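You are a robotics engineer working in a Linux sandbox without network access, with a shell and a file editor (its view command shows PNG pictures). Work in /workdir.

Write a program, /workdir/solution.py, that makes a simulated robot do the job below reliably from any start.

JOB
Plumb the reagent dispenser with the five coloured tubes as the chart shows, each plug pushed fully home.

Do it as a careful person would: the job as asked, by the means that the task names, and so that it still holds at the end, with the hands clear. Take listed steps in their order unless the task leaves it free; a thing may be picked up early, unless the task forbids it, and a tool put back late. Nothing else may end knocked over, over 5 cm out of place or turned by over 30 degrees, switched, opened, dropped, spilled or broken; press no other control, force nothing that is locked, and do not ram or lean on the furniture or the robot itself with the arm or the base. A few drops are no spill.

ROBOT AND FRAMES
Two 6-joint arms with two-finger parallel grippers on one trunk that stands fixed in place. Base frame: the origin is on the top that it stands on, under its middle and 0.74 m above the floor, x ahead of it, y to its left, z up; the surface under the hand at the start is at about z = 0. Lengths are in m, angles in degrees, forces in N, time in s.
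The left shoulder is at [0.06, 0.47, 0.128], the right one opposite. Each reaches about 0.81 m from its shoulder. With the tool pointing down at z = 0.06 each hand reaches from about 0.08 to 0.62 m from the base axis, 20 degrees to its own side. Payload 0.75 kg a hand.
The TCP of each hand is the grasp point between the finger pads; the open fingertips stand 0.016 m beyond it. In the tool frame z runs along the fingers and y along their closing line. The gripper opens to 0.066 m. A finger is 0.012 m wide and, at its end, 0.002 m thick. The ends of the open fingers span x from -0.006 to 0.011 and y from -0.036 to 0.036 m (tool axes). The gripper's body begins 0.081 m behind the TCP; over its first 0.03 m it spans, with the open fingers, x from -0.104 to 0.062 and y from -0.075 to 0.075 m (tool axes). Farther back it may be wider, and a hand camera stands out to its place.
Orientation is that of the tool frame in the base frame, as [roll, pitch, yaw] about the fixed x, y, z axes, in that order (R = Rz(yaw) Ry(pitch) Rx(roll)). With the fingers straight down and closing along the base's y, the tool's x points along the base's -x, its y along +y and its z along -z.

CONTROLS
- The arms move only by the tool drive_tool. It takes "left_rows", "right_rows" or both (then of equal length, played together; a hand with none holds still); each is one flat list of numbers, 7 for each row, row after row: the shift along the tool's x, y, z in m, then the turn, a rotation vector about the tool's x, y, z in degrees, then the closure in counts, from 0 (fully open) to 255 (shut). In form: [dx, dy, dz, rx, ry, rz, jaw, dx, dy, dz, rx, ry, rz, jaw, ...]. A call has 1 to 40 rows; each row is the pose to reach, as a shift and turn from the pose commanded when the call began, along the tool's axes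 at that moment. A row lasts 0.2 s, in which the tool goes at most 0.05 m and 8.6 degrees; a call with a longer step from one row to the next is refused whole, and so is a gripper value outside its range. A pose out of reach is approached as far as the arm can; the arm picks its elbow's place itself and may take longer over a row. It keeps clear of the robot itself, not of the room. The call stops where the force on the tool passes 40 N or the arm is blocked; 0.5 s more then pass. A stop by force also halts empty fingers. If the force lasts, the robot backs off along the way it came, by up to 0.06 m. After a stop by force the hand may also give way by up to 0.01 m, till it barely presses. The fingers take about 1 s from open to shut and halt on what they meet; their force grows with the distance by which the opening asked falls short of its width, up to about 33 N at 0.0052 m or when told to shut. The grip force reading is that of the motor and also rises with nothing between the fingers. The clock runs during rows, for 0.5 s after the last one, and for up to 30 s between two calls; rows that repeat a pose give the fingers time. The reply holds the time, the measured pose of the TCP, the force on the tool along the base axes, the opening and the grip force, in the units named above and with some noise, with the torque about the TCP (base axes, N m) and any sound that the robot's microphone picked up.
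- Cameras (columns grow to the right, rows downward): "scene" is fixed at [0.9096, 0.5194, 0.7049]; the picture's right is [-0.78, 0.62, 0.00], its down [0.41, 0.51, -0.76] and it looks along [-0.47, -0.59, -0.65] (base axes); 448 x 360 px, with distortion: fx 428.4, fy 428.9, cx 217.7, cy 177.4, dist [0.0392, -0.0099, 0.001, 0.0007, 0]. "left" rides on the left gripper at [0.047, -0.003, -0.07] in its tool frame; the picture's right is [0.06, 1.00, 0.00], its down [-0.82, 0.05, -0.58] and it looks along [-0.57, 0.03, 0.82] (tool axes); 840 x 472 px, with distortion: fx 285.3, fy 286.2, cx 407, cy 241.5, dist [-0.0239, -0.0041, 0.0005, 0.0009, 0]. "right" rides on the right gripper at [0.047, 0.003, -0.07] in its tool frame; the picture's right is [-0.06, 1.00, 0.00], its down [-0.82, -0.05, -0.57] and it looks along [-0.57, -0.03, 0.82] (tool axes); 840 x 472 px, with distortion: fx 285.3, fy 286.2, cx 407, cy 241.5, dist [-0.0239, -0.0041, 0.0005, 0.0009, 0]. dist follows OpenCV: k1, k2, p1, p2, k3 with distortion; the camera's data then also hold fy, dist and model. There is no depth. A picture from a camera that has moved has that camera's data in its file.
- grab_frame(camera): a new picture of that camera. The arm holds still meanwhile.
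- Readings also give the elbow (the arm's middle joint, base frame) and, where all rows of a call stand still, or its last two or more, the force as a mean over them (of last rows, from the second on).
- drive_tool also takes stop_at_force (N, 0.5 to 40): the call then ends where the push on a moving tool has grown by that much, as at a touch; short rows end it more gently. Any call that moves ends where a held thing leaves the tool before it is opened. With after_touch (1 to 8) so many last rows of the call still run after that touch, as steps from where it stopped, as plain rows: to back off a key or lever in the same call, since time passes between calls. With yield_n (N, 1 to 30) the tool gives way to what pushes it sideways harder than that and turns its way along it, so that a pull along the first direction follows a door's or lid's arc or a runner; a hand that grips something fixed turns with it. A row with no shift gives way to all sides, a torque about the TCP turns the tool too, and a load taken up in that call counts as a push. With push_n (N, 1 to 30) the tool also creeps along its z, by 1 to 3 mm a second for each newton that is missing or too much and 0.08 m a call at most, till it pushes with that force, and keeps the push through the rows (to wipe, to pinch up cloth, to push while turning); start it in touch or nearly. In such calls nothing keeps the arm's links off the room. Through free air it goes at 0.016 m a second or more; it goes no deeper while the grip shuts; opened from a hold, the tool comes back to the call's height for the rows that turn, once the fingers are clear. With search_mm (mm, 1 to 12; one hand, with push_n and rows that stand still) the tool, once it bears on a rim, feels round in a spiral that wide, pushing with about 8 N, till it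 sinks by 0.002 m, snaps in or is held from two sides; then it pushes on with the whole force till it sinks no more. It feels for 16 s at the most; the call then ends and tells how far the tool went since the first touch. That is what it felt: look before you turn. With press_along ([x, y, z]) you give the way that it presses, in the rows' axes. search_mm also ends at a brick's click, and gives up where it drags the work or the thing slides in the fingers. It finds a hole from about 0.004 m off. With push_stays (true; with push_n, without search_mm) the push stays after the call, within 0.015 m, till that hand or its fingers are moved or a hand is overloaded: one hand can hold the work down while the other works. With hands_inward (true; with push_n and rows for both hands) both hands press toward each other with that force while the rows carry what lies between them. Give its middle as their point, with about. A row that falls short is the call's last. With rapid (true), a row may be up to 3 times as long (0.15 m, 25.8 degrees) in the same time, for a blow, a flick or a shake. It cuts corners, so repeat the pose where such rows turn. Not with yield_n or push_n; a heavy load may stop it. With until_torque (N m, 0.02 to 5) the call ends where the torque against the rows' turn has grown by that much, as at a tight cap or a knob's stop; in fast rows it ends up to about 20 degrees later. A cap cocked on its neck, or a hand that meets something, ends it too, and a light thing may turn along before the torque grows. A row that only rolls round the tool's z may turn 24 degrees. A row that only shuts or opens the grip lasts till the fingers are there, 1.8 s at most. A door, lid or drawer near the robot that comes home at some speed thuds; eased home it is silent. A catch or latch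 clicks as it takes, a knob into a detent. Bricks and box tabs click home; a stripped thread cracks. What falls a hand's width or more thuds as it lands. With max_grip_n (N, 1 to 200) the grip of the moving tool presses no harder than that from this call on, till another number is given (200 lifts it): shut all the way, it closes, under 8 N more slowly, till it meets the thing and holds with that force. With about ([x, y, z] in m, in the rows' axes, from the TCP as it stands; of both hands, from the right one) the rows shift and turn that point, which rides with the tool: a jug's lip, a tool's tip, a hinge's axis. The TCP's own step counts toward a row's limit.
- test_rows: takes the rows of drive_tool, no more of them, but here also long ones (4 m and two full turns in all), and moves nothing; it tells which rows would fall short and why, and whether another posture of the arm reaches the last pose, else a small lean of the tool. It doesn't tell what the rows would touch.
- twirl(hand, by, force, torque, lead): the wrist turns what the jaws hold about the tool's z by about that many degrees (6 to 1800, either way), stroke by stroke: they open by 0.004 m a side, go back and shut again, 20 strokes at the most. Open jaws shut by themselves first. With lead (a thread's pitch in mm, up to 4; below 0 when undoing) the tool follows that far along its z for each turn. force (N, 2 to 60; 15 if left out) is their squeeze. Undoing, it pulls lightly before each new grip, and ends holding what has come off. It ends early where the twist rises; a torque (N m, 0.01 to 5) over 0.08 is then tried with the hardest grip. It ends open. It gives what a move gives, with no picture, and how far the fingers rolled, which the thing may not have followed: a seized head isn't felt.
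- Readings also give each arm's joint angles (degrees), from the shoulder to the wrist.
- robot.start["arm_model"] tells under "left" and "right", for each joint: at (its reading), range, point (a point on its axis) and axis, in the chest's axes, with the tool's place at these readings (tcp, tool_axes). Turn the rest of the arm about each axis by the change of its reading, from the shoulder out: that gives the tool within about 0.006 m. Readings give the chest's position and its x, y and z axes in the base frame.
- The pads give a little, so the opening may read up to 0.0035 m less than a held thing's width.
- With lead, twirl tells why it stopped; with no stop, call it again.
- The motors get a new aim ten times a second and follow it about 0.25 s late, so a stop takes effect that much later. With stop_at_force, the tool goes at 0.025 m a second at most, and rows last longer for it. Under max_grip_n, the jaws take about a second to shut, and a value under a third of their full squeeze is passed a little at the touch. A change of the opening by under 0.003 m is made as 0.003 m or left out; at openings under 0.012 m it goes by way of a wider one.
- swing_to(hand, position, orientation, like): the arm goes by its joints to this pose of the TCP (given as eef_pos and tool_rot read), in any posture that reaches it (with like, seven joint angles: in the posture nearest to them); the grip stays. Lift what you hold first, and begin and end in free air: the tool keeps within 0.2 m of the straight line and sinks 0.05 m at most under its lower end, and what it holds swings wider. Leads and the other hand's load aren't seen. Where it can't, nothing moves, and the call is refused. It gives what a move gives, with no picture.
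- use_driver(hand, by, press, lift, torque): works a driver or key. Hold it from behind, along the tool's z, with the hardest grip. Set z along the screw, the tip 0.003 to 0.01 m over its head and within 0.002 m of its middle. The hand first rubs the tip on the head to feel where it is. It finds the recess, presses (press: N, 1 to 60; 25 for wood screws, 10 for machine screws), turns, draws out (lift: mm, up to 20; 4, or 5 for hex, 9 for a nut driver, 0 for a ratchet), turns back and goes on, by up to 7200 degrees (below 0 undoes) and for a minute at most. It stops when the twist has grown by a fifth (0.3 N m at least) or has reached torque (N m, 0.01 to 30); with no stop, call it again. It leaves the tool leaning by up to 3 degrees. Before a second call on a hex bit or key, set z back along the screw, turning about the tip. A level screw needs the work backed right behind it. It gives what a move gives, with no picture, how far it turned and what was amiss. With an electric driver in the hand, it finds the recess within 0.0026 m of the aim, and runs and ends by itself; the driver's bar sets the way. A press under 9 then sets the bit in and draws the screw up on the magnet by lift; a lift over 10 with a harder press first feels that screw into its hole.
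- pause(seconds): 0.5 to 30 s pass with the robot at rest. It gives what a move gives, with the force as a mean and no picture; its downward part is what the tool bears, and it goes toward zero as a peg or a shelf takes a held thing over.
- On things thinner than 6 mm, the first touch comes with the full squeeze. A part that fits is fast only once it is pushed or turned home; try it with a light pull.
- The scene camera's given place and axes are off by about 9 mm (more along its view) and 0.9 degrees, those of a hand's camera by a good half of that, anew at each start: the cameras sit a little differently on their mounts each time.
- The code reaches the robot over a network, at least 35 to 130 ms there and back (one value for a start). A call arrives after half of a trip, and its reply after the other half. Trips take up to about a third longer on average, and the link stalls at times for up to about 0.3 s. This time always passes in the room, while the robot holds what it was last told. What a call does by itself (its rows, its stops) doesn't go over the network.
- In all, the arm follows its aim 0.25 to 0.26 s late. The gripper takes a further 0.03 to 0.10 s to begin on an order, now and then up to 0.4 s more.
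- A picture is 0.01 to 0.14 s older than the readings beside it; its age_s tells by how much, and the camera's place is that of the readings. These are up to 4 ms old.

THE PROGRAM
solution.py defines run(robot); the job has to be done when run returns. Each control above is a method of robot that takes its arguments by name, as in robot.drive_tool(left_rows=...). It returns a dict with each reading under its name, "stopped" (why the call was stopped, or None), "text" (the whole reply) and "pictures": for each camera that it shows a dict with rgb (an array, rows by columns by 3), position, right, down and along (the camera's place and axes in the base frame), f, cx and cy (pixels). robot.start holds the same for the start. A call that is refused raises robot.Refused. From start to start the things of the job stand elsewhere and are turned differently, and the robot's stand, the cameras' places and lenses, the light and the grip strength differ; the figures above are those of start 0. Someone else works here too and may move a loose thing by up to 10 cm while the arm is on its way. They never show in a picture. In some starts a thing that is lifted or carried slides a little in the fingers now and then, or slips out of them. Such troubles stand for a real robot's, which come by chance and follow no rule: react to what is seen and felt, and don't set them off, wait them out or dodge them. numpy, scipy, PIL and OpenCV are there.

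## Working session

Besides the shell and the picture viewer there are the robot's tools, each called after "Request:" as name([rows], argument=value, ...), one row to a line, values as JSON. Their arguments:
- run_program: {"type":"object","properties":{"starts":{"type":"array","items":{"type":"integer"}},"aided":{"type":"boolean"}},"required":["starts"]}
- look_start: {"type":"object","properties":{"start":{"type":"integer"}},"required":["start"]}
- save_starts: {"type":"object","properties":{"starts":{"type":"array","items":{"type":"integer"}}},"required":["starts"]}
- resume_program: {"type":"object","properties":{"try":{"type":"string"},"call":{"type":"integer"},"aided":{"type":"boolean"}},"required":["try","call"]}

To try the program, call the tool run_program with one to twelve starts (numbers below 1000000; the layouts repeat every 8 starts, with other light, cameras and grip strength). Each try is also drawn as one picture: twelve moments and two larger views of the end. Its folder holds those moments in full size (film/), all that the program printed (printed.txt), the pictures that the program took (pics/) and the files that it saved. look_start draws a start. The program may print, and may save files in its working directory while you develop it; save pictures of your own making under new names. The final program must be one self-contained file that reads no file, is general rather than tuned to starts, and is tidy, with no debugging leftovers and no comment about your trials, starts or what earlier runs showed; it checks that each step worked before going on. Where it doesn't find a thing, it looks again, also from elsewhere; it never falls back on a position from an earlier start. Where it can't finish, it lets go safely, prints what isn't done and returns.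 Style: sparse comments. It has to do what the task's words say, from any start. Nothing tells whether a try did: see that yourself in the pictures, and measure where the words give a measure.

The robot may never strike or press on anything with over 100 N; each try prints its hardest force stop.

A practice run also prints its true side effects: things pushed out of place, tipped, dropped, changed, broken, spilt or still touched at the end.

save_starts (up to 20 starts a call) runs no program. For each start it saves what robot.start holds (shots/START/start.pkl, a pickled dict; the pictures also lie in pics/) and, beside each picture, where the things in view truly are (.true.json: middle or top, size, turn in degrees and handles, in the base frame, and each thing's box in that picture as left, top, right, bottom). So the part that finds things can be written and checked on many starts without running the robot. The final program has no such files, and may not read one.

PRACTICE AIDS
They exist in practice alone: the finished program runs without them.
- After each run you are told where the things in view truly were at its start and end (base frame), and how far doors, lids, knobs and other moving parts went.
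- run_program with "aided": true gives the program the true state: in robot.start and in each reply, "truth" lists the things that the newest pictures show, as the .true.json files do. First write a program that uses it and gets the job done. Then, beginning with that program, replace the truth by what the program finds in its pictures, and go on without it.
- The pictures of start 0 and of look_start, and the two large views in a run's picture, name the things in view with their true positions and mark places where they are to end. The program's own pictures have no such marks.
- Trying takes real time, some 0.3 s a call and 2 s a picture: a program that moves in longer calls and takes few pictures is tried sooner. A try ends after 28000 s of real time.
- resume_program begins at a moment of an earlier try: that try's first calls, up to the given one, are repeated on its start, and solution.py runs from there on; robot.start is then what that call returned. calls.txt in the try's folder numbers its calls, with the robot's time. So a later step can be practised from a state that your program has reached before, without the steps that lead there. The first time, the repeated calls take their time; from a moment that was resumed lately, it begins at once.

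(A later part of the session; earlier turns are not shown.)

```bash
cd /workdir; cat src/p7_survey.py src/p8_plan.py
```

```text
# ---------------------------------------------------------------- getting to know the bench

HOME, CLEARLY_HOME = 0.0022, 0.0017


class Survey:
    """Finds the dispenser, the chart and the tubes, and calibrates the arms on the way."""

    def __init__(self, link, room):
        self.link, self.room, self.views = link, room, []

    @staticmethod
    def parked(arm):
        return arm.nominal.solve(Pose((0.36, 0.44 if arm.side == "left" else -0.44, 0.26), ry(170)))

    def park(self, arm):
        if np.abs(self.parked(arm) - arm.q).max() > 5:
            self.room.go({arm: self.parked(arm)})

    def view(self, arm, postures):
        """A picture from the first of the postures that the arm can get to, or None."""
        for q in postures[:4]:
            path = self.room.route({arm: q})
            if path is not None:
                follow([arm], path)
                arm.grip(FULL_GAP)
                return arm.look()
        return None

    @staticmethod
    def new_postures(arm, postures, eyes=None):
        """The postures, first those that are far from these eyes, or else from the arm's earlier sightings."""
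        if eyes is None:
            novelty = cdist(postures, [q for q, _, _ in arm.sightings]).min(1) / 60
        else:
            novelty = cdist((arm.chain.tool(postures) @ arm.mount).p, eyes + [9 * UP]).min(1) / 0.15
        return postures[np.argsort(-np.minimum(novelty, 1), kind="stable")]

    def first_sight(self, arm):
        """Looks for the dispenser, first where the arm believes it to be."""
        side = 0.08 if arm.side == "left" else -0.12
        elsewhere = [self.room.base.out((x, y + side, 0.06)) for y in (0, -side) for x in (0.25, 0.4, 0.12)]
        for target in [np.array([0, side, 0.06]), np.array([0.02, 0, 0.06])] + elsewhere:
            postures = self.room.viewpoints(arm, target, (0.27, 0.34), (60, 90), count=3000)
            view = self.view(arm, postures[np.abs(arm.chain.tool(postures).R[:, 1, 1]) > 0.85])
            if view is None:
                continue
            base = arm.chain.shoulder @ arm.nominal.shoulder.inverse()
            frame, score = find_dispenser(view.at(base.inverse() @ view.pose))
            if score > 12:
                arm.stand_in(frame)
                view.pose = arm.tool @ arm.mount
                if arm.sight(view):
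                    return
                arm.stand_in(base.inverse())
        raise Trouble("the dispenser was not found")

    def calibrate(self, arm):
        self.first_sight(arm)
        side = 1 if arm.side == "left" else -1
        for x, y in itertools.islice(itertools.cycle(((0, 0), (0.03, 0.15), (0.08, 0.04), (0.08, 0.14))), 10):
            target = np.array([x, side * y - 0.03, 0.12 if side * y < -0.06 and x < 0.05 else 0.065])
            view = self.view(arm, self.new_postures(arm, self.room.viewpoints(arm, target, (0.24, 0.32), (60, 90))))
            if view is not None and arm.sight(view):
                self.views.append(view)
            if len(arm.sightings) >= 5:
                return
        raise Trouble("the dispenser could not be seen well enough")

    def study_chart(self, arm, scene):
        """Finds the chart and returns what it says."""
        views = list(self.views)
        frame, score = find_chart(views + [scene], Pose((-0.25, 0.05, 0)), 0.25)
        for attempt in range(8):
            target = frame.out(on_chart([self.room.random.uniform(-0.1, 0.1) if attempt else -0.03], [0.17]))[0]
            if score < 12 and attempt % 2:
                target = np.array([-0.25, self.room.random.uniform(-0.15, 0.2), 0.15])
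            if attempt in (3, 6):
                self.park(arm)
                arm = self.room.other(arm)
            far = 0.12 - target[0]
            postures = self.room.viewpoints(arm, target, (far, far + 0.15), (10, 60), (130, 230), 6000)
            view = self.view(arm, self.new_postures(arm, postures, [view.pose.p for view in views[len(self.views):]]))
            if view is None:
                continue
            views.append(view)
            frame, score = find_chart(views, Pose((-0.25, 0.05, 0)), 0.25)
            wanted = read_chart(views, frame)
            if wanted:
                self.room.chart = [part.placed(frame) for part in CHART]
                return wanted
        raise Trouble("the chart could not be read")

    def begin(self):
        """Returns the two ports of each colour."""
        left, right = self.room.arms
        frame, _ = find_dispenser(View(self.link.robot.start["pictures"]["scene"]))
        for arm in self.room.arms:
            arm.stand_in(frame)
        for arm in self.room.arms:
            self.park(arm)
        scene = self.link.picture("scene")
        frame, _ = find_dispenser(scene)
        for arm in self.room.arms:
            arm.stand_in(frame)
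        self.calibrate(left)
        self.park(left)
        right.stand_in(self.room.base.inverse())
        self.calibrate(right)
        return self.study_chart(right, scene.at(self.room.base @ scene.pose))

    def find_tubes(self):
        """Returns the plugs of each colour, and the pairs of colours of which the first lies on the second."""
        g = grid(x=np.arange(0.08, 0.23, 0.03), y=np.arange(-0.42, 0.37, 0.03))
        views = self.views + list(self.cover(lambda: np.c_[g["x"], g["y"], 0 * g["x"]], self.views, (55, 90), 0.07))
        counts, self.views = sum((crossings(view, self.room.screens()) for view in views), collections.Counter()), []
        stacked = [(a, b) for (a, b), count in counts.items() if count > 15 + 2 * counts[b, a]]
        return {colour: self.plugs_in(views, colour) for colour in COLOURS}, stacked

    def plugs_in(self, views, colour):
        return find_plugs(views, colour, self.room.on_bench, self.room.screens())[:2]

    def look_at(self, target, earlier):
        """A picture of the target by the nearer arm, from elsewhere than the earlier views; None if there's no way."""
        for arm in sorted(self.room.arms, key=lambda a: norm(a.chain.shoulder.p - target)):
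            self.park(self.room.other(arm))
            postures = self.room.viewpoints(arm, target, (0.22, 0.32), (50, 90), count=2500)
            view = self.view(arm, self.new_postures(arm, postures, [view.pose.p for view in earlier]))
            if view is not None:
                return view
        return None

    def search(self, colour, guess):
        """Looks over the bench, first around the guess; yields the loose plugs of the colour as the pictures come."""
        spots = [np.array([x, y, 0.01]) for x in (0.14, -0.06) for y in (-0.33, -0.11, 0.11, 0.33)]
        views = []
        for target in [guess, guess] + sorted(spots, key=lambda spot: norm(spot - guess)):
            view = self.look_at(target, views)
            if view is not None:
                views = views[-2:] + [view]
                if len(views) > 1:
                    yield self.plugs_in(views, colour)

    def best_view(self, targets, distances, steepness, gain, least):
        """A picture of one of the targets for which `gain` is greatest; None if that stays under `least`."""
        options = []
        for arm, target in itertools.product(self.room.arms, targets):
            postures = self.room.viewpoints(arm, target, distances, steepness, count=4000)
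            other = self.room.other(arm)
            effort = np.abs(other.q - self.parked(other)).max() / 1000
            options += [(gain(arm.outlook(q)) / (1 + effort + np.abs(q - arm.q).max() / 1000), arm, q) for q in postures[::len(postures) // 40 + 1]]
        for _, arm, q in sorted((option for option in options if option[0] > least), key=lambda option: -option[0])[:4]:
            self.park(self.room.other(arm))
            view = self.view(arm, [q])
            if view is not None:
                return view
        return None

    def cover(self, spots, earlier, steepness, least):
        """Yields pictures that, with the earlier ones, show from several sides the places that `spots` gives."""
        views, screens = list(earlier), self.room.screens()
        for _ in range(8):
            points = spots()
            points = points[self.room.random.permutation(len(points))[:300]]
            if len(points) < 30:
                return
            sights = [(in_sight(view, points, screens), unit(points - view.pose.p)) for view in views]
            need = 0.55 ** sum((seen for seen, _ in sights), np.zeros(len(points)))

            def gain(view):
                rays = unit(points - view.pose.p)
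                fresh = np.min([need] + [need * np.where(seen, norm(np.cross(rays, old)) / 0.6, 1) for seen, old in sights], 0)
                return np.mean(fresh * in_sight(view, points, [RACK]))

            view = self.best_view([np.average(points, 0, need), *points[np.argsort(-need)[:2]]], (0.24, 0.36), steepness, gain, least)
            if view is None:
                return
            views.append(view)
            yield view

    def trace(self):
        """Looks at the fitted tubes, to learn where they run."""
        thicket = self.room.thicket
        for view in self.cover(lambda: np.vstack([np.zeros((0, 3)), *thicket.cells.values()]), [], (20, 90), 0.14):
            thicket.carve(view, self.room.screens())

    def gauge(self):
        """How high each plug stands in its port, seen from close by and low down; None for those that can't be seen so."""
        readings, eyes, screens = {port: [] for port in self.room.plugged}, collections.defaultdict(list), self.room.screens()

        def worth(view, port):
            middle = seat_frame(port, 0).p
            toward = view.pose.p - middle
            front = middle + 0.012 * unit(toward * [1, 1, 0]) + np.array([[-0.008], [0.008]]) * UP
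            new = all(angle(toward, eye - middle) > 20 for eye in eyes[port])
            plain = self.room.thicket.distance(np.linspace(middle + 0.035 * unit(toward), view.pose.p, 15)).min() > 0.003
            return new * in_sight(view, front, screens, 0.2).all() * (angle(toward, UP) > 58) * (1.3 - 2 * norm(toward) - 0.6 * (not plain))

        tries = collections.Counter()
        while pending := [port for port, heights in readings.items() if tries[port] < 4 and len(heights) < 3 and not 0 < len(heights) == sum(h < CLEARLY_HOME for h in heights)]:
            tries[pending[0]] += 1
            view = self.best_view([seat_frame(pending[0], 0).p], (0.12, 0.19), (0, 30),
                                  lambda outlook: worth(outlook, pending[0]) and sum(worth(outlook, port) for port in pending), 0.1)
            for port in [port for port in pending if view is not None and worth(view, port)]:
                eyes[port].append(view.pose.p)
                height = standing_height(view.at(sight_port(view, port, self.room.plugged, []).frame), port, self.room.plugged[port])
                readings[port].append(np.inf if height is None else height)
        return {port: np.median(heights) if heights else None for port, heights in readings.items()}


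# ---------------------------------------------------------------- choosing poses

PAD = np.array([0.0025, 0, 0.0125])
LEAN = 53.0
HOVER = 0.0145
OPEN = 0.029
HEADINGS = np.arange(0, 360, 5.0)


def grasp_pose(lean=LEAN, flip=0.0, yaw=0.0):
    """The tool in a plug's frame, leaning by so many degrees from the plug's axis toward its x."""
    R = rx(yaw) @ ry(-lean) @ rz(flip)
    return Pose(-0.0015 * UP - R @ PAD, R)


def finger_room(frame, others):
    """How far to the -y and the +y side of a plug the fingers should come down, so as to pass between it and the others."""
    near = [p[1] for other in others if abs((p := frame.into(other.frame.p))[2]) < 0.025 and abs(p[0]) < 0.012]
    return [max(min([OPEN / 2] + [abs(y) / 2 - 0.001 for y in near if y * sign > 0]), 0.0085) for sign in (-1, 1)]


class Planner:
    def __init__(self, room):
        self.room, self.arms = room, room.arms

    def ease(self, arm, tools, gap, solids=None):
        """How much room the arm has with the tool in these poses, in metres; nearness to a joint's limit counts as less."""
        q = arm.chain.solve(tools)
        ease = 0.002 * arm.chain.slack(q).clip(-10, 10)
        able = ease > 0
        if able.any():
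            ease[able] = np.minimum(ease[able], self.room.free(arm, q[able], solids, gap=gap, tips=False))
        return ease

    def seat_ease(self, arm, port, grasp, solids):
        """For each of HEADINGS, the room that the arm has while it pushes a plug into the port."""
        seats = seat_frame(port, HEADINGS) @ grasp
        return np.min([self.ease(arm, tools, 0.02, solids) for tools in (seats.shifted(-0.001 * UP), seats.shifted(0.04 * UP), seats.back(0.035))], 0)

    def brushing(self, arm, tools, gap):
        """What speaks against these poses of the tool, as they are among the fitted tubes."""
        q = arm.chain.solve(tools)
        return np.where(np.isnan(q).any(-1), 1.0, 100 * self.room.brush(arm, np.nan_to_num(q), gap=gap).sum(-1))

    def best_seat(self, arm, port, grasp, partner, near=None):
        """The plug's frame in the port that suits the arm best, and the room it then has; `partner` is the tube's other port."""
        seats = seat_frame(port, HEADINGS)
        ease = self.seat_ease(arm, port, grasp, self.room.solids(set(self.room.plugged) - {port} | {partner}))
        q = arm.chain.solve(seats @ grasp)
        cost = 6 * np.exp(-ease / 0.005) + np.exp(-arm.chain.slack(q) / 15) + 0.5 * level(HEADINGS) @ unit(mouth(partner) - mouth(port))
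        tools = seats @ grasp
        cost += sum(self.brushing(arm, way, 0.02) for way in (tools, tools.shifted(0.04 * UP), tools.back(0.05), tools.back(0.1))) / 3
        eyes = (tools @ arm.mount).p + HOVER * UP
        cost += 3 * hidden_by([stem(other)[0] for other in self.room.plugged if other != port], mouth(port), eyes)
        best = np.argmin(cost + np.nan_to_num(norm(q - (q if near is None else near))) / 200)
        return seats[best], ease[best]

    def suits(self, arm, grasp, port, partner):
        """Whether a plug that is held like this can be pushed into the port."""
        pad = grasp.out(PAD)
        return (38 < angle(grasp.R[:, 2], UP) < 68 and grasp.R[1, 1] > 0.9 and abs(pad[0]) < 0.006 and -0.01 < pad[2] < 0.005
                and self.best_seat(arm, port, grasp, partner)[1] > 0)

    def schedule(self, wanted, stacked):
        """Orders the tubes, upper ones first, and shares out their ports so that the hands have most room: (colour, {arm: port})."""
        bare = {(arm, port): self.seat_ease(arm, port, grasp_pose(), self.room.solids(())) for arm in self.arms for port in PORTS}
        beside = {(arm, port, other): self.seat_ease(arm, port, grasp_pose(), stem(other))
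                  for arm, port in bare for other in PORTS if 0 < abs(PORTS[other][0] - PORTS[port][0]) < 0.12}

        def cost(arm, port, taken):
            ease = np.min([bare[arm, port]] + [beside.get((arm, port, other), bare[arm, port]) for other in taken], 0).max()
            return np.exp(-ease / 0.004)

        plans = {frozenset(): (0.0, [])}
        for count in range(len(COLOURS)):
            for done, (sum_so_far, steps) in [item for item in plans.items() if len(item[0]) == count]:
                taken = [port for colour in done for port in wanted[colour]]
                for colour, (a, b), flip in itertools.product(COLOURS, (self.arms, self.arms[::-1]), (1, -1)):
                    first, second = wanted[colour][::flip]
                    crossed = (a.side == "left") == (PORTS[first][0] < PORTS[second][0])
                    total = sum_so_far + cost(a, first, taken) + cost(b, second, taken + [first]) + 0.1 * crossed + first.startswith("bottle")
                    total += 10 * sum(lower == colour and upper not in done for upper, lower in stacked)
                    if colour not in done and total < plans.get(done | {colour}, (np.inf,))[0]:
                        plans[done | {colour}] = (total, steps + [(colour, {a: first, b: second})])
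        return plans[frozenset(COLOURS)][1]

    def grasps(self, arm, plug, others=(), near=None):
        """The arm's ways to take the plug, the best first: cost, the plug's frame, and the tool in it."""
        if plug.lying:
            g = grid(lean=(LEAN, 47, 60, 70, 80, 90, 105, 120), flip=(0, 180), yaw=(0, -12, 12, -24, 24), roll=(0,))
        else:
            g = grid(lean=(LEAN, 47, 60, 70, 90, 115), flip=(0, 180), yaw=(0,), roll=np.arange(0, 360, 10))
        frames = plug_frame(plug.frame.p, plug.axis) @ Pose(np.zeros((len(g["roll"]), 3)), rz(g["roll"]))
        grasps = grasp_pose(g["lean"], g["flip"], g["yaw"])
        tools = frames @ grasps
        ease = np.minimum(self.ease(arm, tools, 0.03), self.ease(arm, tools.back(0.05), 0.03))
        able = np.nonzero(ease > 0.001)[0]
        q = arm.chain.solve(tools[able])
        ease[able] = np.minimum(ease[able], self.room.apart(arm, q, gap=0.03))
        cost = np.abs(g["lean"] - LEAN) / 10 + g["flip"] / 60 + np.abs(g["yaw"]) / 12 + 4 * np.exp(-ease / 0.005) + 30 * plug.clutter
        cost[able] += 2 * np.exp(-self.room.free(arm, q, others, gap=0.028).clip(0) / 0.003) + norm(q - (q if near is None else near)) / 100
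        cost[able] += (self.brushing(arm, tools[able], 0.03) + self.brushing(arm, tools[able].back(0.05), 0.03)) / 2
        return [(cost[k], frames[k], grasps[k]) for k in np.argsort(cost) if ease[k] > 0.001]

    def catch_costs(self, arm, place, near):
        """The tool's poses for taking a plug that hangs straight down at the place, and what speaks against each."""
        tools = plug_frame(place + 0 * level(HEADINGS), 0 * level(HEADINGS) - UP, level(HEADINGS)) @ grasp_pose()
        q = np.nan_to_num(arm.chain.solve(tools))
        cost = 6 * np.exp(-self.ease(arm, tools, 0.03).clip(-0.002) / 0.007) + norm(q - near).clip(0, 200) / 100
        cost += self.brushing(arm, tools, 0.03).clip(0, 20)
        return tools, ndimage.uniform_filter1d(cost, 5, mode="wrap")

    def hanging_holds(self, holder, rotations, offsets, middle, near):
        """Poses for the holder's tool with the places where the free plug then hangs, the best first.

        With the tool in one of the `rotations`, the free plug hangs at that one's offset from it. The other hand
        has to take it, in a posture like `near`; the tube is then to go to `middle`.
        """
        catcher = self.room.other(holder)
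        g = grid(x=(0.11, 0.14, 0.17), y=np.arange(-0.24, 0.25, 0.03), z=(0.07, 0.1, 0.13, 0.17))
        places = np.c_[g["x"], g["y"], g["z"]]
        catching = np.array([self.catch_costs(catcher, place, near)[1].min() for place in places])
        catching += np.abs(g["y"] - middle[1]) / 0.15 + g["z"] / 0.2 + 0.3 * self.room.random.random(len(places))
        catching += 4 * np.exp(-self.room.thicket.distance(places[:, None] + np.arange(0, 0.2, 0.02)[:, None] * UP).min(1) / 0.025)
        holds = []
        for k in np.argsort(catching)[:60]:
            tools = Pose(places[k] - offsets, rotations)
            q = holder.chain.solve(tools)
            cost = 6 * np.exp(-holder.chain.slack(q).clip(-20) / 8) + np.nan_to_num(norm(q - holder.q)) / 200
            best = np.argmin(cost)
            if holder.chain.slack(q[best]) > 0:
                holds.append((cost[best] + catching[k], tools[best], places[k]))
        return [hold[1:] for hold in sorted(holds, key=lambda hold: hold[0])]

    def waiting_postures(self, arm, port, partner, busy, tether):
        """Where the arm may wait near its port, while the other one in the `busy` postures plugs in the tube's other end."""
        seat, _ = self.best_seat(arm, port, arm.grasp, partner, arm.q)
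        g = grid(x=np.arange(-0.12, 0.19, 0.03), y=np.arange(-0.15, 0.16, 0.03), z=(0.03, 0.06, 0.1, 0.14, 0.18), yaw=(0, -30, 30))
        shifts = np.c_[g["x"], g["y"], g["z"]]
        tools = Pose(seat.p + shifts, rz(g["yaw"]) @ seat.R) @ arm.grasp
        q = arm.chain.solve(tools)
        able = (self.ease(arm, tools, 0.015) > 0.015) & (norm(arm.tail(q) - seat_frame(partner, 0).out(TAIL)) < tether - 0.03)
        q, cost = q[able], (norm(shifts) / 0.05 + np.abs(g["yaw"]) / 60)[able]
        apart = np.min([self.room.apart(arm, q, theirs) for theirs in busy], 0)
        cost += 4 * np.exp(-apart / 0.01) + 2 * self.brushing(arm, tools[able], 0.015)
        return [q[k] for k in np.argsort(cost) if apart[k] > 0.005]

    def resting_postures(self, arm):
        """Postures in which the held plug is just over the open table, the nearest first."""
        g = grid(x=(0.09, 0.12, 0.15), y=np.arange(-0.3, 0.31, 0.04), z=(0.015, 0.05), yaw=np.arange(0, 360, 20), dip=(0, 45))
        tools = plug_frame(np.c_[g["x"], g["y"], g["z"]], (rz(g["yaw"]) @ ry(g["dip"]))[..., 0]) @ arm.grasp
        able = self.ease(arm, tools, 0.03) > 0.004
        q = arm.chain.solve(tools[able])
        cost = norm(q - arm.q) / 100 + g["z"][able] / 0.04 + self.brushing(arm, tools[able], 0.03)
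        return q[np.argsort(cost)][self.room.apart(arm, q[np.argsort(cost)]) > 0.01]
```

```bash
cd /workdir; cat src/p9_job.py
```

```text
# ---------------------------------------------------------------- the job

PROBES = 0.001 * np.array([(-0.5, 0), (-2, 0), (1.2, 0), (-0.5, 0), (-3.3, 0), (2.6, 0), (-1, 1.5), (-1, -1.5), (0.5, 0)])
FORCES = (8, 11, 14, 17, 20, 23, 26)
PLUG_GAP = (0.0115, 0.0175)


class Tube:
    """What is known of one tube; `ports` tells which arm takes which port, in their order."""

    def __init__(self, colour, ports, plugs):
        self.colour, self.ports, self.missed = colour, ports, []
        a, b = (mouth(port) for port in ports.values())
        self.middle = (a + b) / 2
        self.place = plugs[0].frame.p if plugs else self.middle * [0, 1, 0] + [0.14, 0, 0]
        self.length = 0.23 + 0.77 * abs(a[1] - b[1])
        self.between_tails, self.tether = self.length - 2 * norm(TAIL), self.length - 0.1

    def partner(self, port):
        return next(other for other in self.ports.values() if other != port)

    def arm_for(self, port):
        return next(arm for arm, own in self.ports.items() if own == port)


class Job:
    def __init__(self, robot):
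        self.link = Link(robot)
        self.arms = [Arm(self.link, side) for side in SIDES]
        self.room = Room(self.arms)
        self.survey, self.planner = Survey(self.link, self.room), Planner(self.room)
        self.tubes, self.unsure = [], {}

    # ---- taking hold and letting go

    def grab(self, arm, plug):
        expected = arm.tool.inverse() @ plug.frame
        arm.grip(0)
        if not PLUG_GAP[0] < arm.gap < PLUG_GAP[1]:
            raise Trouble("the fingers did not close on the plug")
        arm.held = Plug(plug.colour, plug_frame(expected.p * [1, 0, 1], expected.R[:, 2] * [1, 0, 1], expected.R[:, 0]))

    def close_in(self, arm, plug, frame, grasp):
        """From a stand-off, homes in on the plug by eye and takes it."""
        for back in (0.05, 0.02):
            arm.settle((frame @ grasp).back(back), 0.002, 1)
            before, plug = plug, follow_plug(plug, arm.look())
            if plug is None or (plug.lying and (norm(plug.frame.p - before.frame.p) > 0.009 or angle(plug.axis, before.axis) > 20)):
                raise Trouble("the plug is no longer where it was")
            frame = plug_frame(plug.frame.p, plug.axis * [1, 1, not plug.lying], frame.R[:, 0])
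        arm.settle(frame @ grasp, tries=2)
        self.grab(arm, plug)

    @staticmethod
    def inspect(arm):
        """Measures how the plug sits in the fingers; returns the picture."""
        view, plug = arm.look(), arm.held
        if arm.gap < PLUG_GAP[0]:
            raise Trouble("the plug slipped out of the fingers")
        own = view.at(arm.mount)
        along = plug.frame.p + np.array([0, -2, 2, -4, 4, -6, 6, -9, 9])[:, None] * 0.001 * plug.axis
        start = Pose(along[np.argmax(plug_scores(own, plug.colour, along, plug.axis[None], ()))], plug.frame.R)
        fit = refine_any_roll([own], plug.colour, start, 0.002, (5, 5, 20))
        if fit.share < 0.5:
            tipped = [Pose(PAD, ry(degrees)) @ start.shifted(-PAD) for degrees in (-45, -30, -15, 15, 30, 45)]
            fits = [refine_any_roll([own], plug.colour, frame, 0.004, (8, 8, 20)) for frame in tipped]
            fit = max([fit] + [other for other in fits if other.share > fit.share + 0.1], key=lambda one: one.share)
        arm.held = Plug(plug.colour, fit.frame)
        return view

    def ways_to_pick(self, tube, plugs, port):
        ways = []
        for arm, plug in itertools.product(self.arms, plugs):
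            others = [Post((0, 0), BODY_RADIUS, (-0.012, 0.02), p.frame) for p in plugs if p is not plug]
            missed = sum(norm(plug.frame.p - place) < 0.01 for place in tube.missed)
            for cost, frame, grasp in self.planner.grasps(arm, plug, others)[:8]:
                if port is None or self.planner.suits(arm, grasp, port, tube.partner(port)):
                    ways.append((cost + missed * (2 + 2 * self.room.random.random()), arm, plug, frame, grasp))
        return sorted(ways, key=lambda way: way[0])

    def pick(self, tube, port=None):
        """Takes a loose plug of the tube; given a port, only in a way that lets the hand plug it in there."""
        ways = []
        for plugs in self.survey.search(tube.colour, tube.place):
            ways = self.ways_to_pick(tube, plugs, port)
            if ways or (port and plugs):
                break
        for _, arm, plug, frame, grasp in ways[:3]:
            self.survey.park(self.room.other(arm))
            path = self.room.route({arm: arm.chain.solve((frame @ grasp).back(0.05))})
            if path is not None:
                tube.place = plug.frame.p
                tube.missed.append(plug.frame.p)
                sides = finger_room(frame, [other for other in plugs if other is not plug]) if grasp.R[1, 1] ** 2 > 0.99 else (OPEN / 2,) * 2
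                arm.grip(sum(sides))
                follow([arm], path)
                self.close_in(arm, plug, frame, grasp.shifted([0, (sides[1] - sides[0]) / 2, 0]))
                tube.missed.pop()
                arm.slide(arm.tool.back(0.02).shifted(0.02 * UP))
                self.inspect(arm)
                return
        raise Trouble("no loose plug within reach")

    def reins(self, tube, arm):
        """A test for paths of the arm that keeps the tube slack, where its other end is fixed or held."""
        other = self.room.other(arm)
        ends = [seat_frame(port, 0).out(TAIL) for port in self.seated(tube)] + ([other.tail(other.q)] if other.held else [])
        if not ends:
            return None
        most = max(tube.tether - 0.015, norm(arm.tail(arm.q) - ends[0]) + 0.004)
        return lambda paths: most - norm(arm.tail(paths[arm]) - ends[0])

    def lay_down(self, tube, arm):
        reins = self.reins(tube, arm)
        postures = self.planner.resting_postures(arm)
        for q in postures[reins({arm: postures}) > 0.01][:5] if reins else postures[:5]:
            path = self.room.route({arm: q}, leeway=reins, effort=150)
            if path is not None:
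                follow([arm], path, 0.025)
                break
        tube.place = arm.tool.p * [1, 1, 0]
        self.let_go(arm)

    @staticmethod
    def let_go(arm):
        arm.grip(0.027)
        arm.slide(arm.tool.back(0.035), 0.012)

    def withdraw(self, arm):
        """Draws the hand out from under the tube that it has let go of, as straight back as there is room."""
        ways = []
        for k, (back, up) in enumerate(((0.07, 0), (0.06, 0.025), (0.045, 0.05), (0.03, 0.07), (0, 0.08))):
            path = arm.chain.solve(arm.tool.line_to(arm.tool.back(back).shifted(up * UP)))
            if arm.chain.slack(path).min() > -2 and self.room.clearance(arm, path).min() > min(self.room.clearance(arm, arm.q) - 0.002, 0.005):
                ways.append((0.3 * k + 100 * self.room.brush(arm, path).sum(-1).mean(), path))
        if ways:
            follow([arm], min(ways, key=lambda way: way[0])[1][:, None], 0.02)

    def give_way(self, tube, arm):
        """Parks the empty hand without taking it through the tube."""
        ends = [seat_frame(port, 0).out(TAIL) for port in self.seated(tube)] + [other.tail(other.q) for other in self.holders()]
        if len(ends) == 2:
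            self.room.thicket.span(tube.colour, ends, tube.between_tails)
        try:
            self.survey.park(arm)
        finally:
            if len(self.seated(tube)) < 2:
                self.room.thicket.drop(tube.colour)

    # ---- getting the second plug into the other hand

    def hoist(self, holder, goal):
        """Rises to the goal's height as steeply as it can, so that the tube is not dragged over the others."""
        shoulder = holder.chain.shoulder.p
        for part in (0, 0.25, 0.5, 0.75):
            place = goal.p + (1 - part) * (holder.tool.p - goal.p) * [1, 1, 0]
            q = holder.chain.solve(Pose(place, rz(heading(place - shoulder) - heading(goal.p - shoulder)) @ goal.R))
            path = self.room.route({holder: q}, 0.03, effort=0) if holder.chain.slack(q) > 0 and norm(place - goal.p) > 0.05 else None
            if path is not None:
                follow([holder], path, 0.025)
                return

    def present(self, tube, holder, rotations, offsets, near):
        """Holds the tube so that its free plug hangs where the other hand can get at it; returns that place."""
        for tool, place in self.planner.hanging_holds(holder, rotations, offsets, tube.middle, near)[:6]:
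            q = holder.chain.solve(tool)
            if self.room.route({holder: q}, 0.03) is not None:
                if tool.p[2] > holder.tool.p[2] + 0.08:
                    self.hoist(holder, tool)
                self.room.go({holder: q}, 0.025, margin=0.03)
                return place
        raise Trouble("no room to let the tube hang")

    def dangle(self, tube, holder, near):
        g = grid(yaw=np.arange(-120, 121, 15), pitch=(-15, 0, 15, 30, 50), roll=np.arange(0, 360, 30))
        rotations = rz(g["yaw"]) @ ry(90 + g["pitch"]) @ rz(g["roll"])
        rotations = rotations[(rotations @ holder.held.axis)[:, 2] > -0.05]
        axes = rotations @ holder.held.axis
        bend = np.radians(angle(axes, UP))[:, None] / 2
        hang = (0.15 * (1 - np.cos(bend)) - tube.length) * UP - 0.11 * np.sin(bend) * level(heading(axes))
        return self.present(tube, holder, rotations, rotations @ holder.held.frame.p + hang, near)

    def spot_hanging(self, tube, catcher, place, near):
        """The plug that hangs near this place."""
        top = self.room.other(catcher).tool.p[2]
        tools, cost = self.planner.catch_costs(catcher, place, near)
        best = tools[np.argmin(cost)]
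        facing, views = heading(best.R[:, 2]), []
        self.room.hanging = [Post(place[:2], 0.05, (0, top))]
        for wide in (40, 45, 60, 90, 180):
            postures = self.room.viewpoints(catcher, place, (0.2, 0.27), (20, 55), (facing - wide, facing + wide), 4000, catcher.chain.solve(best))
            eyes = [view.pose.p for view in views] + [9 * UP]
            view = self.survey.view(catcher, postures[cdist((catcher.chain.tool(postures) @ catcher.mount).p, eyes).min(1) > 0.07])
            if view is not None:
                views = views[-2:] + [view]
                for plug in self.survey.plugs_in(views, tube.colour) if views[1:] else []:
                    if norm((plug.frame.p - place)[:2]) < 0.2 and plug.frame.p[2] < top - 0.08:
                        self.room.hanging = []
                        return plug
        raise Trouble("the free plug was not found")

    def catch(self, tube, holder):
        catcher = self.room.other(holder)
        port = tube.ports[catcher]
        near = catcher.chain.solve(self.planner.best_seat(catcher, port, grasp_pose(), tube.partner(port))[0] @ grasp_pose())
        self.survey.park(catcher)
        place = tube.place = self.dangle(tube, holder, near)
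        for good in (3.5, 6, np.inf):
            plug = self.spot_hanging(tube, catcher, place, near)
            ways = self.planner.grasps(catcher, plug, near=near)
            if ways and ways[0][0] < good and not plug.lying:
                break
            turns = rz(np.arange(-45, 46, 15))
            offset = plug.frame.p - holder.tool.p - 0.03 * UP * (plug.frame.p[2] < 0.03)
            self.survey.park(catcher)
            place = self.present(tube, holder, turns @ holder.tool.R, turns @ offset, near)
        else:
            raise Trouble("the free plug is out of reach")
        _, frame, grasp = ways[0]
        self.room.hanging = [Post(plug.frame.p[:2], 0.01, (0, plug.frame.p[2] + 0.1))]
        catcher.grip(0.036)
        self.room.go({catcher: catcher.chain.solve((frame @ grasp).back(0.05))})
        self.room.hanging = []
        self.close_in(catcher, plug, frame, grasp)
        for arm in self.arms:
            self.inspect(arm)
        tube.tether = norm(holder.tail(holder.q) - catcher.tail(catcher.q))

    # ---- plugging in

    def carry(self, tube):
        """Takes the first arm's plug over its port, while the other hand follows with its own as near as it may."""
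        (first, port), (second, later) = tube.ports.items()
        seat, _ = self.planner.best_seat(first, port, first.grasp, later, first.q)
        hover = (seat @ first.grasp).shifted(HOVER * UP)
        busy = first.chain.solve(Pose([hover.p + 0.02 * UP, hover.p - HOVER * UP, hover.back(0.06).p], [hover.R] * 3))

        def reins(paths):
            return tube.tether + 0.004 - norm(first.tail(paths[first]) - second.tail(paths[second]))

        for q in self.planner.waiting_postures(second, later, port, busy, tube.tether)[:5]:
            path = self.room.route({first: busy[0], second: q}, leeway=reins)
            if path is not None:
                follow([first, second], path, 0.025)
                return seat
        raise Trouble("no clear way to the ports")

    def follow_on(self, tube, arm, port):
        """Takes the second plug of a tube over its port."""
        seat, _ = self.planner.best_seat(arm, port, arm.grasp, tube.partner(port), arm.q)
        self.room.go({arm: arm.chain.solve((seat @ arm.grasp).shifted((HOVER + 0.02) * UP))}, 0.025, leeway=self.reins(tube, arm))
        return seat

    def locate(self, arm, port):
        """What has to be put before the arm's poses to make them true near this port."""
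        view = self.inspect(arm)
        body = Post((0, 0), BODY_RADIUS + 0.001, (-0.02, BODY_HALF + 0.001))
        nose = Post((0, 0), NOSE.radius + 0.001, (0, NOSE.z[1] + 0.001))
        fit = sight_port(view, port, self.room.plugged, [part.placed(arm.tool @ arm.held.frame) for part in (body, nose)])
        return fit.frame @ view.pose.inverse()

    def align(self, arm, port, seat):
        """Brings the plug's nose over the bore by eye; returns the seat as the arm's own readings have it."""
        goal = seat
        for _ in range(4):
            arm.settle((goal @ arm.grasp).shifted(HOVER * UP), 0.001, 2)
            goal = self.locate(arm, port).inverse() @ seat
            miss = arm.tool.step_to((goal @ arm.grasp).shifted(HOVER * UP))
            if norm(miss[:3]) < 0.0035 and norm(miss[3:]) < np.radians(4):
                return goal
        raise Trouble(f"the plug could not be lined up with {port}")

    @staticmethod
    def height(arm, goal):
        return (arm.tool @ arm.held.frame).p[2] - goal.p[2]

    def find_bore(self, arm, port, seat):
        """Feels for the bore with light pushes till the nose is in it; returns the seat as the arm's own readings have it."""
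        goal = seat
        for attempt, (ahead, aside) in enumerate(PROBES):
            if attempt % 3 == 0:
                goal = self.align(arm, port, seat)
            home = (goal @ arm.grasp).shifted(goal.R @ [-ahead, aside, 0])
            arm.settle(home.shifted(0.013 * UP), 0.0007, 2)
            arm.press(home.shifted(0.01 * UP), 1)
            arm.press(home.shifted(0.0085 * UP), 4)
            if 0.0082 < self.height(arm, goal) < 0.0102:
                arm.press(home.shifted(0.0075 * UP), 7)
            if self.height(arm, goal) < 0.0082:
                self.inspect(arm)
                if angle(arm.tool.R @ arm.held.axis, -UP) > 14:
                    raise Trouble("the plug has tipped in the fingers")
                if self.height(arm, goal) < 0.0092:
                    return goal
        raise Trouble(f"the bore of {port} was not found")

    def insert(self, tube, arm, port, seat):
        self.link.heard, tube.place = "", mouth(port) * [0, 1, 0] + [0.06, 0, 0]
        try:
            goal = self.find_bore(arm, port, seat)
        except Trouble:
            arm.slide(arm.tool.shifted(0.02 * UP))
            raise
        self.room.plugged[port], self.unsure[port] = tube.colour, arm
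        self.push_home(arm, port, goal)

    def push_home(self, arm, port, goal):
        """Pushes harder and harder till the plug snaps home, lets go and checks by eye."""
        home = goal @ arm.grasp
        home = home.shifted((arm.tool.p - home.p) * [1, 1, 0])
        try:
            for force in FORCES:
                if "snap" not in self.link.heard:
                    arm.press(home.shifted(max(self.height(arm, goal) - 0.003, -0.001) * UP), force)
            arm.press(arm.tool, 0)
        finally:
            self.let_go(arm)
        height, _ = self.examine(arm, port)
        self.withdraw(arm)
        if not ("snap" in self.link.heard if height is None else height < HOME):
            raise Trouble(f"the plug in {port} is not home")
        del self.unsure[port]

    def examine(self, arm, port):
        """How far the plug in the port is from home (None if unseen), and the correction for the arm's poses."""
        view = arm.look()
        true = view.at(sight_port(view, port, self.room.plugged, []).frame)
        return standing_height(true, port, self.room.plugged[port]), true.pose @ view.pose.inverse()

    def retake(self, tube, arm, port):
        """Grips the plug that is in the port; returns its seat as the arm's own readings have it."""
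        seat, _ = self.planner.best_seat(arm, port, grasp_pose(), tube.partner(port), arm.q)
        if not self.room.other(arm).held:
            self.survey.park(self.room.other(arm))
        arm.grip(0.027)
        self.room.go({arm: arm.chain.solve((seat @ grasp_pose()).back(0.04))})
        height, correction = self.examine(arm, port)
        goal = correction.inverse() @ seat
        plug = Plug(tube.colour, goal.shifted(max(height or 0, 0) * UP))
        arm.settle((plug.frame @ grasp_pose()).back(0.015), 0.002, 1)
        arm.settle(plug.frame @ grasp_pose(), tries=2)
        try:
            self.grab(arm, plug)
        except Trouble:
            if height is None and arm.gap < PLUG_GAP[0]:
                self.forget(port)
            self.let_go(arm)
            raise
        self.link.heard = ""
        return goal

    def forget(self, port):
        del self.room.plugged[port]
        self.unsure.pop(port, None)

    def unplug(self, tube, arm, port):
        goal = self.retake(tube, arm, port)
        self.unsure[port], start = arm, arm.tool
        for force in FORCES:
            arm.press(start.shifted((self.height(arm, goal) + 0.003) * UP), -force)
            if self.height(arm, goal) > 0.008:
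                break
        else:
            self.let_go(arm)
            raise Trouble(f"the plug in {port} does not come out")
        self.forget(port)
        arm.slide(start.shifted(0.035 * UP), 0.01)
        self.inspect(arm)

    # ---- the course of the work

    def seated(self, tube):
        return [port for port in tube.ports.values() if port in self.room.plugged]

    def holders(self):
        return [arm for arm in self.arms if arm.held]

    def done(self, tube):
        return all(port in self.room.plugged and port not in self.unsure for port in tube.ports.values())

    def advance(self, tube, stuck):
        """Does the next step for the tube from whatever state it is in; when `stuck` there, goes a step back instead."""
        seated, holders = self.seated(tube), self.holders()
        unsure = [port for port in seated if port in self.unsure]
        if unsure:
            arm, port = self.unsure[unsure[0]], unsure[0]
            if stuck:
                self.unplug(tube, arm, port)
            else:
                self.push_home(arm, port, self.retake(tube, arm, port))
        elif seated and holders:
            arm, port = holders[0], tube.partner(seated[0])
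            self.give_way(tube, self.room.other(arm))
            if stuck or not self.planner.suits(arm, arm.grasp, port, seated[0]):
                self.lay_down(tube, arm)
            else:
                self.insert(tube, arm, port, self.follow_on(tube, arm, port))
        elif seated:
            if stuck:
                self.unplug(tube, tube.arm_for(seated[0]), seated[0])
            else:
                self.pick(tube, tube.partner(seated[0]))
        elif len(holders) == 2:
            unfit = [arm for arm, port in tube.ports.items() if not self.planner.suits(arm, arm.grasp, port, tube.partner(port))]
            if unfit or stuck:
                self.lay_down(tube, max(unfit or holders, key=lambda arm: arm.tool.p[2]))
            else:
                self.insert(tube, *next(iter(tube.ports.items())), self.carry(tube))
        elif holders:
            if stuck:
                self.lay_down(tube, holders[0])
            else:
                self.catch(tube, holders[0])
        else:
            self.pick(tube)

    def recover(self):
        """Notes which hands have lost their plugs, and opens them."""
        self.room.hanging = []
        for arm in self.arms:
            if arm.jaw == 255 and not (arm.held and arm.gap > PLUG_GAP[0]):
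                with contextlib.suppress(Trouble):
                    arm.grip(OPEN)

    def plumb(self, tube):
        failures = collections.Counter()
        for _ in range(24):
            if self.done(tube):
                break
            state = len(self.seated(tube)), len(self.holders()), len(self.unsure)
            stuck = failures[state] >= 2
            try:
                self.advance(tube, stuck)
                failures[state] = 0
            except Trouble as trouble:
                print(f"{tube.colour} tube: {trouble}")
                failures[state] = 0 if stuck else failures[state] + 1
                self.recover()
        self.clear_hands(tube)

    def clear_hands(self, tube):
        for arm in self.holders():
            try:
                self.lay_down(tube, arm)
            except Trouble:
                with contextlib.suppress(Trouble):
                    arm.grip(OPEN)
        for arm in self.arms + self.arms:
            with contextlib.suppress(Trouble):
                self.give_way(tube, arm)

    def trace(self):
        """Learns anew where the fitted tubes run."""
        for tube in self.tubes:
            self.room.thicket.drop(tube.colour)
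            if len(self.seated(tube)) == 2:
                self.room.thicket.span(tube.colour, [seat_frame(port, 0).out(TAIL) for port in self.seated(tube)], tube.between_tails)
        with contextlib.suppress(Trouble):
            self.survey.trace()

    def check_ports(self):
        """Marks as unsure the plugs that aren't seen to be home."""
        for port, height in self.survey.gauge().items():
            if height is not None and height > HOME:
                self.unsure[port] = next(tube.arm_for(port) for tube in self.tubes if port in tube.ports.values())

    def prepare(self):
        for last in (False, False, True):
            try:
                wanted = self.survey.begin()
                break
            except Trouble:
                if last:
                    raise
        plugs, stacked = self.survey.find_tubes()
        self.tubes = [Tube(colour, ports, plugs[colour]) for colour, ports in self.planner.schedule(wanted, stacked)]

    def work(self):
        self.prepare()
        for _ in range(3):
            for tube in self.tubes:
                if not self.done(tube):
                    self.plumb(tube)
                    self.trace()
            self.check_ports()
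            if all(self.done(tube) for tube in self.tubes):
                return


def run(robot):
    job = Job(robot)
    try:
        job.work()
    except Trouble as trouble:
        print(f"Stopped: {trouble}")
    for tube in job.tubes[:1]:
        job.clear_hands(tube)
    missing = [colour for colour in COLOURS if not any(tube.colour == colour and job.done(tube) for tube in job.tubes)]
    print(f"Not plumbed: {', '.join(missing)}" if missing else "All five tubes are plumbed.")
```

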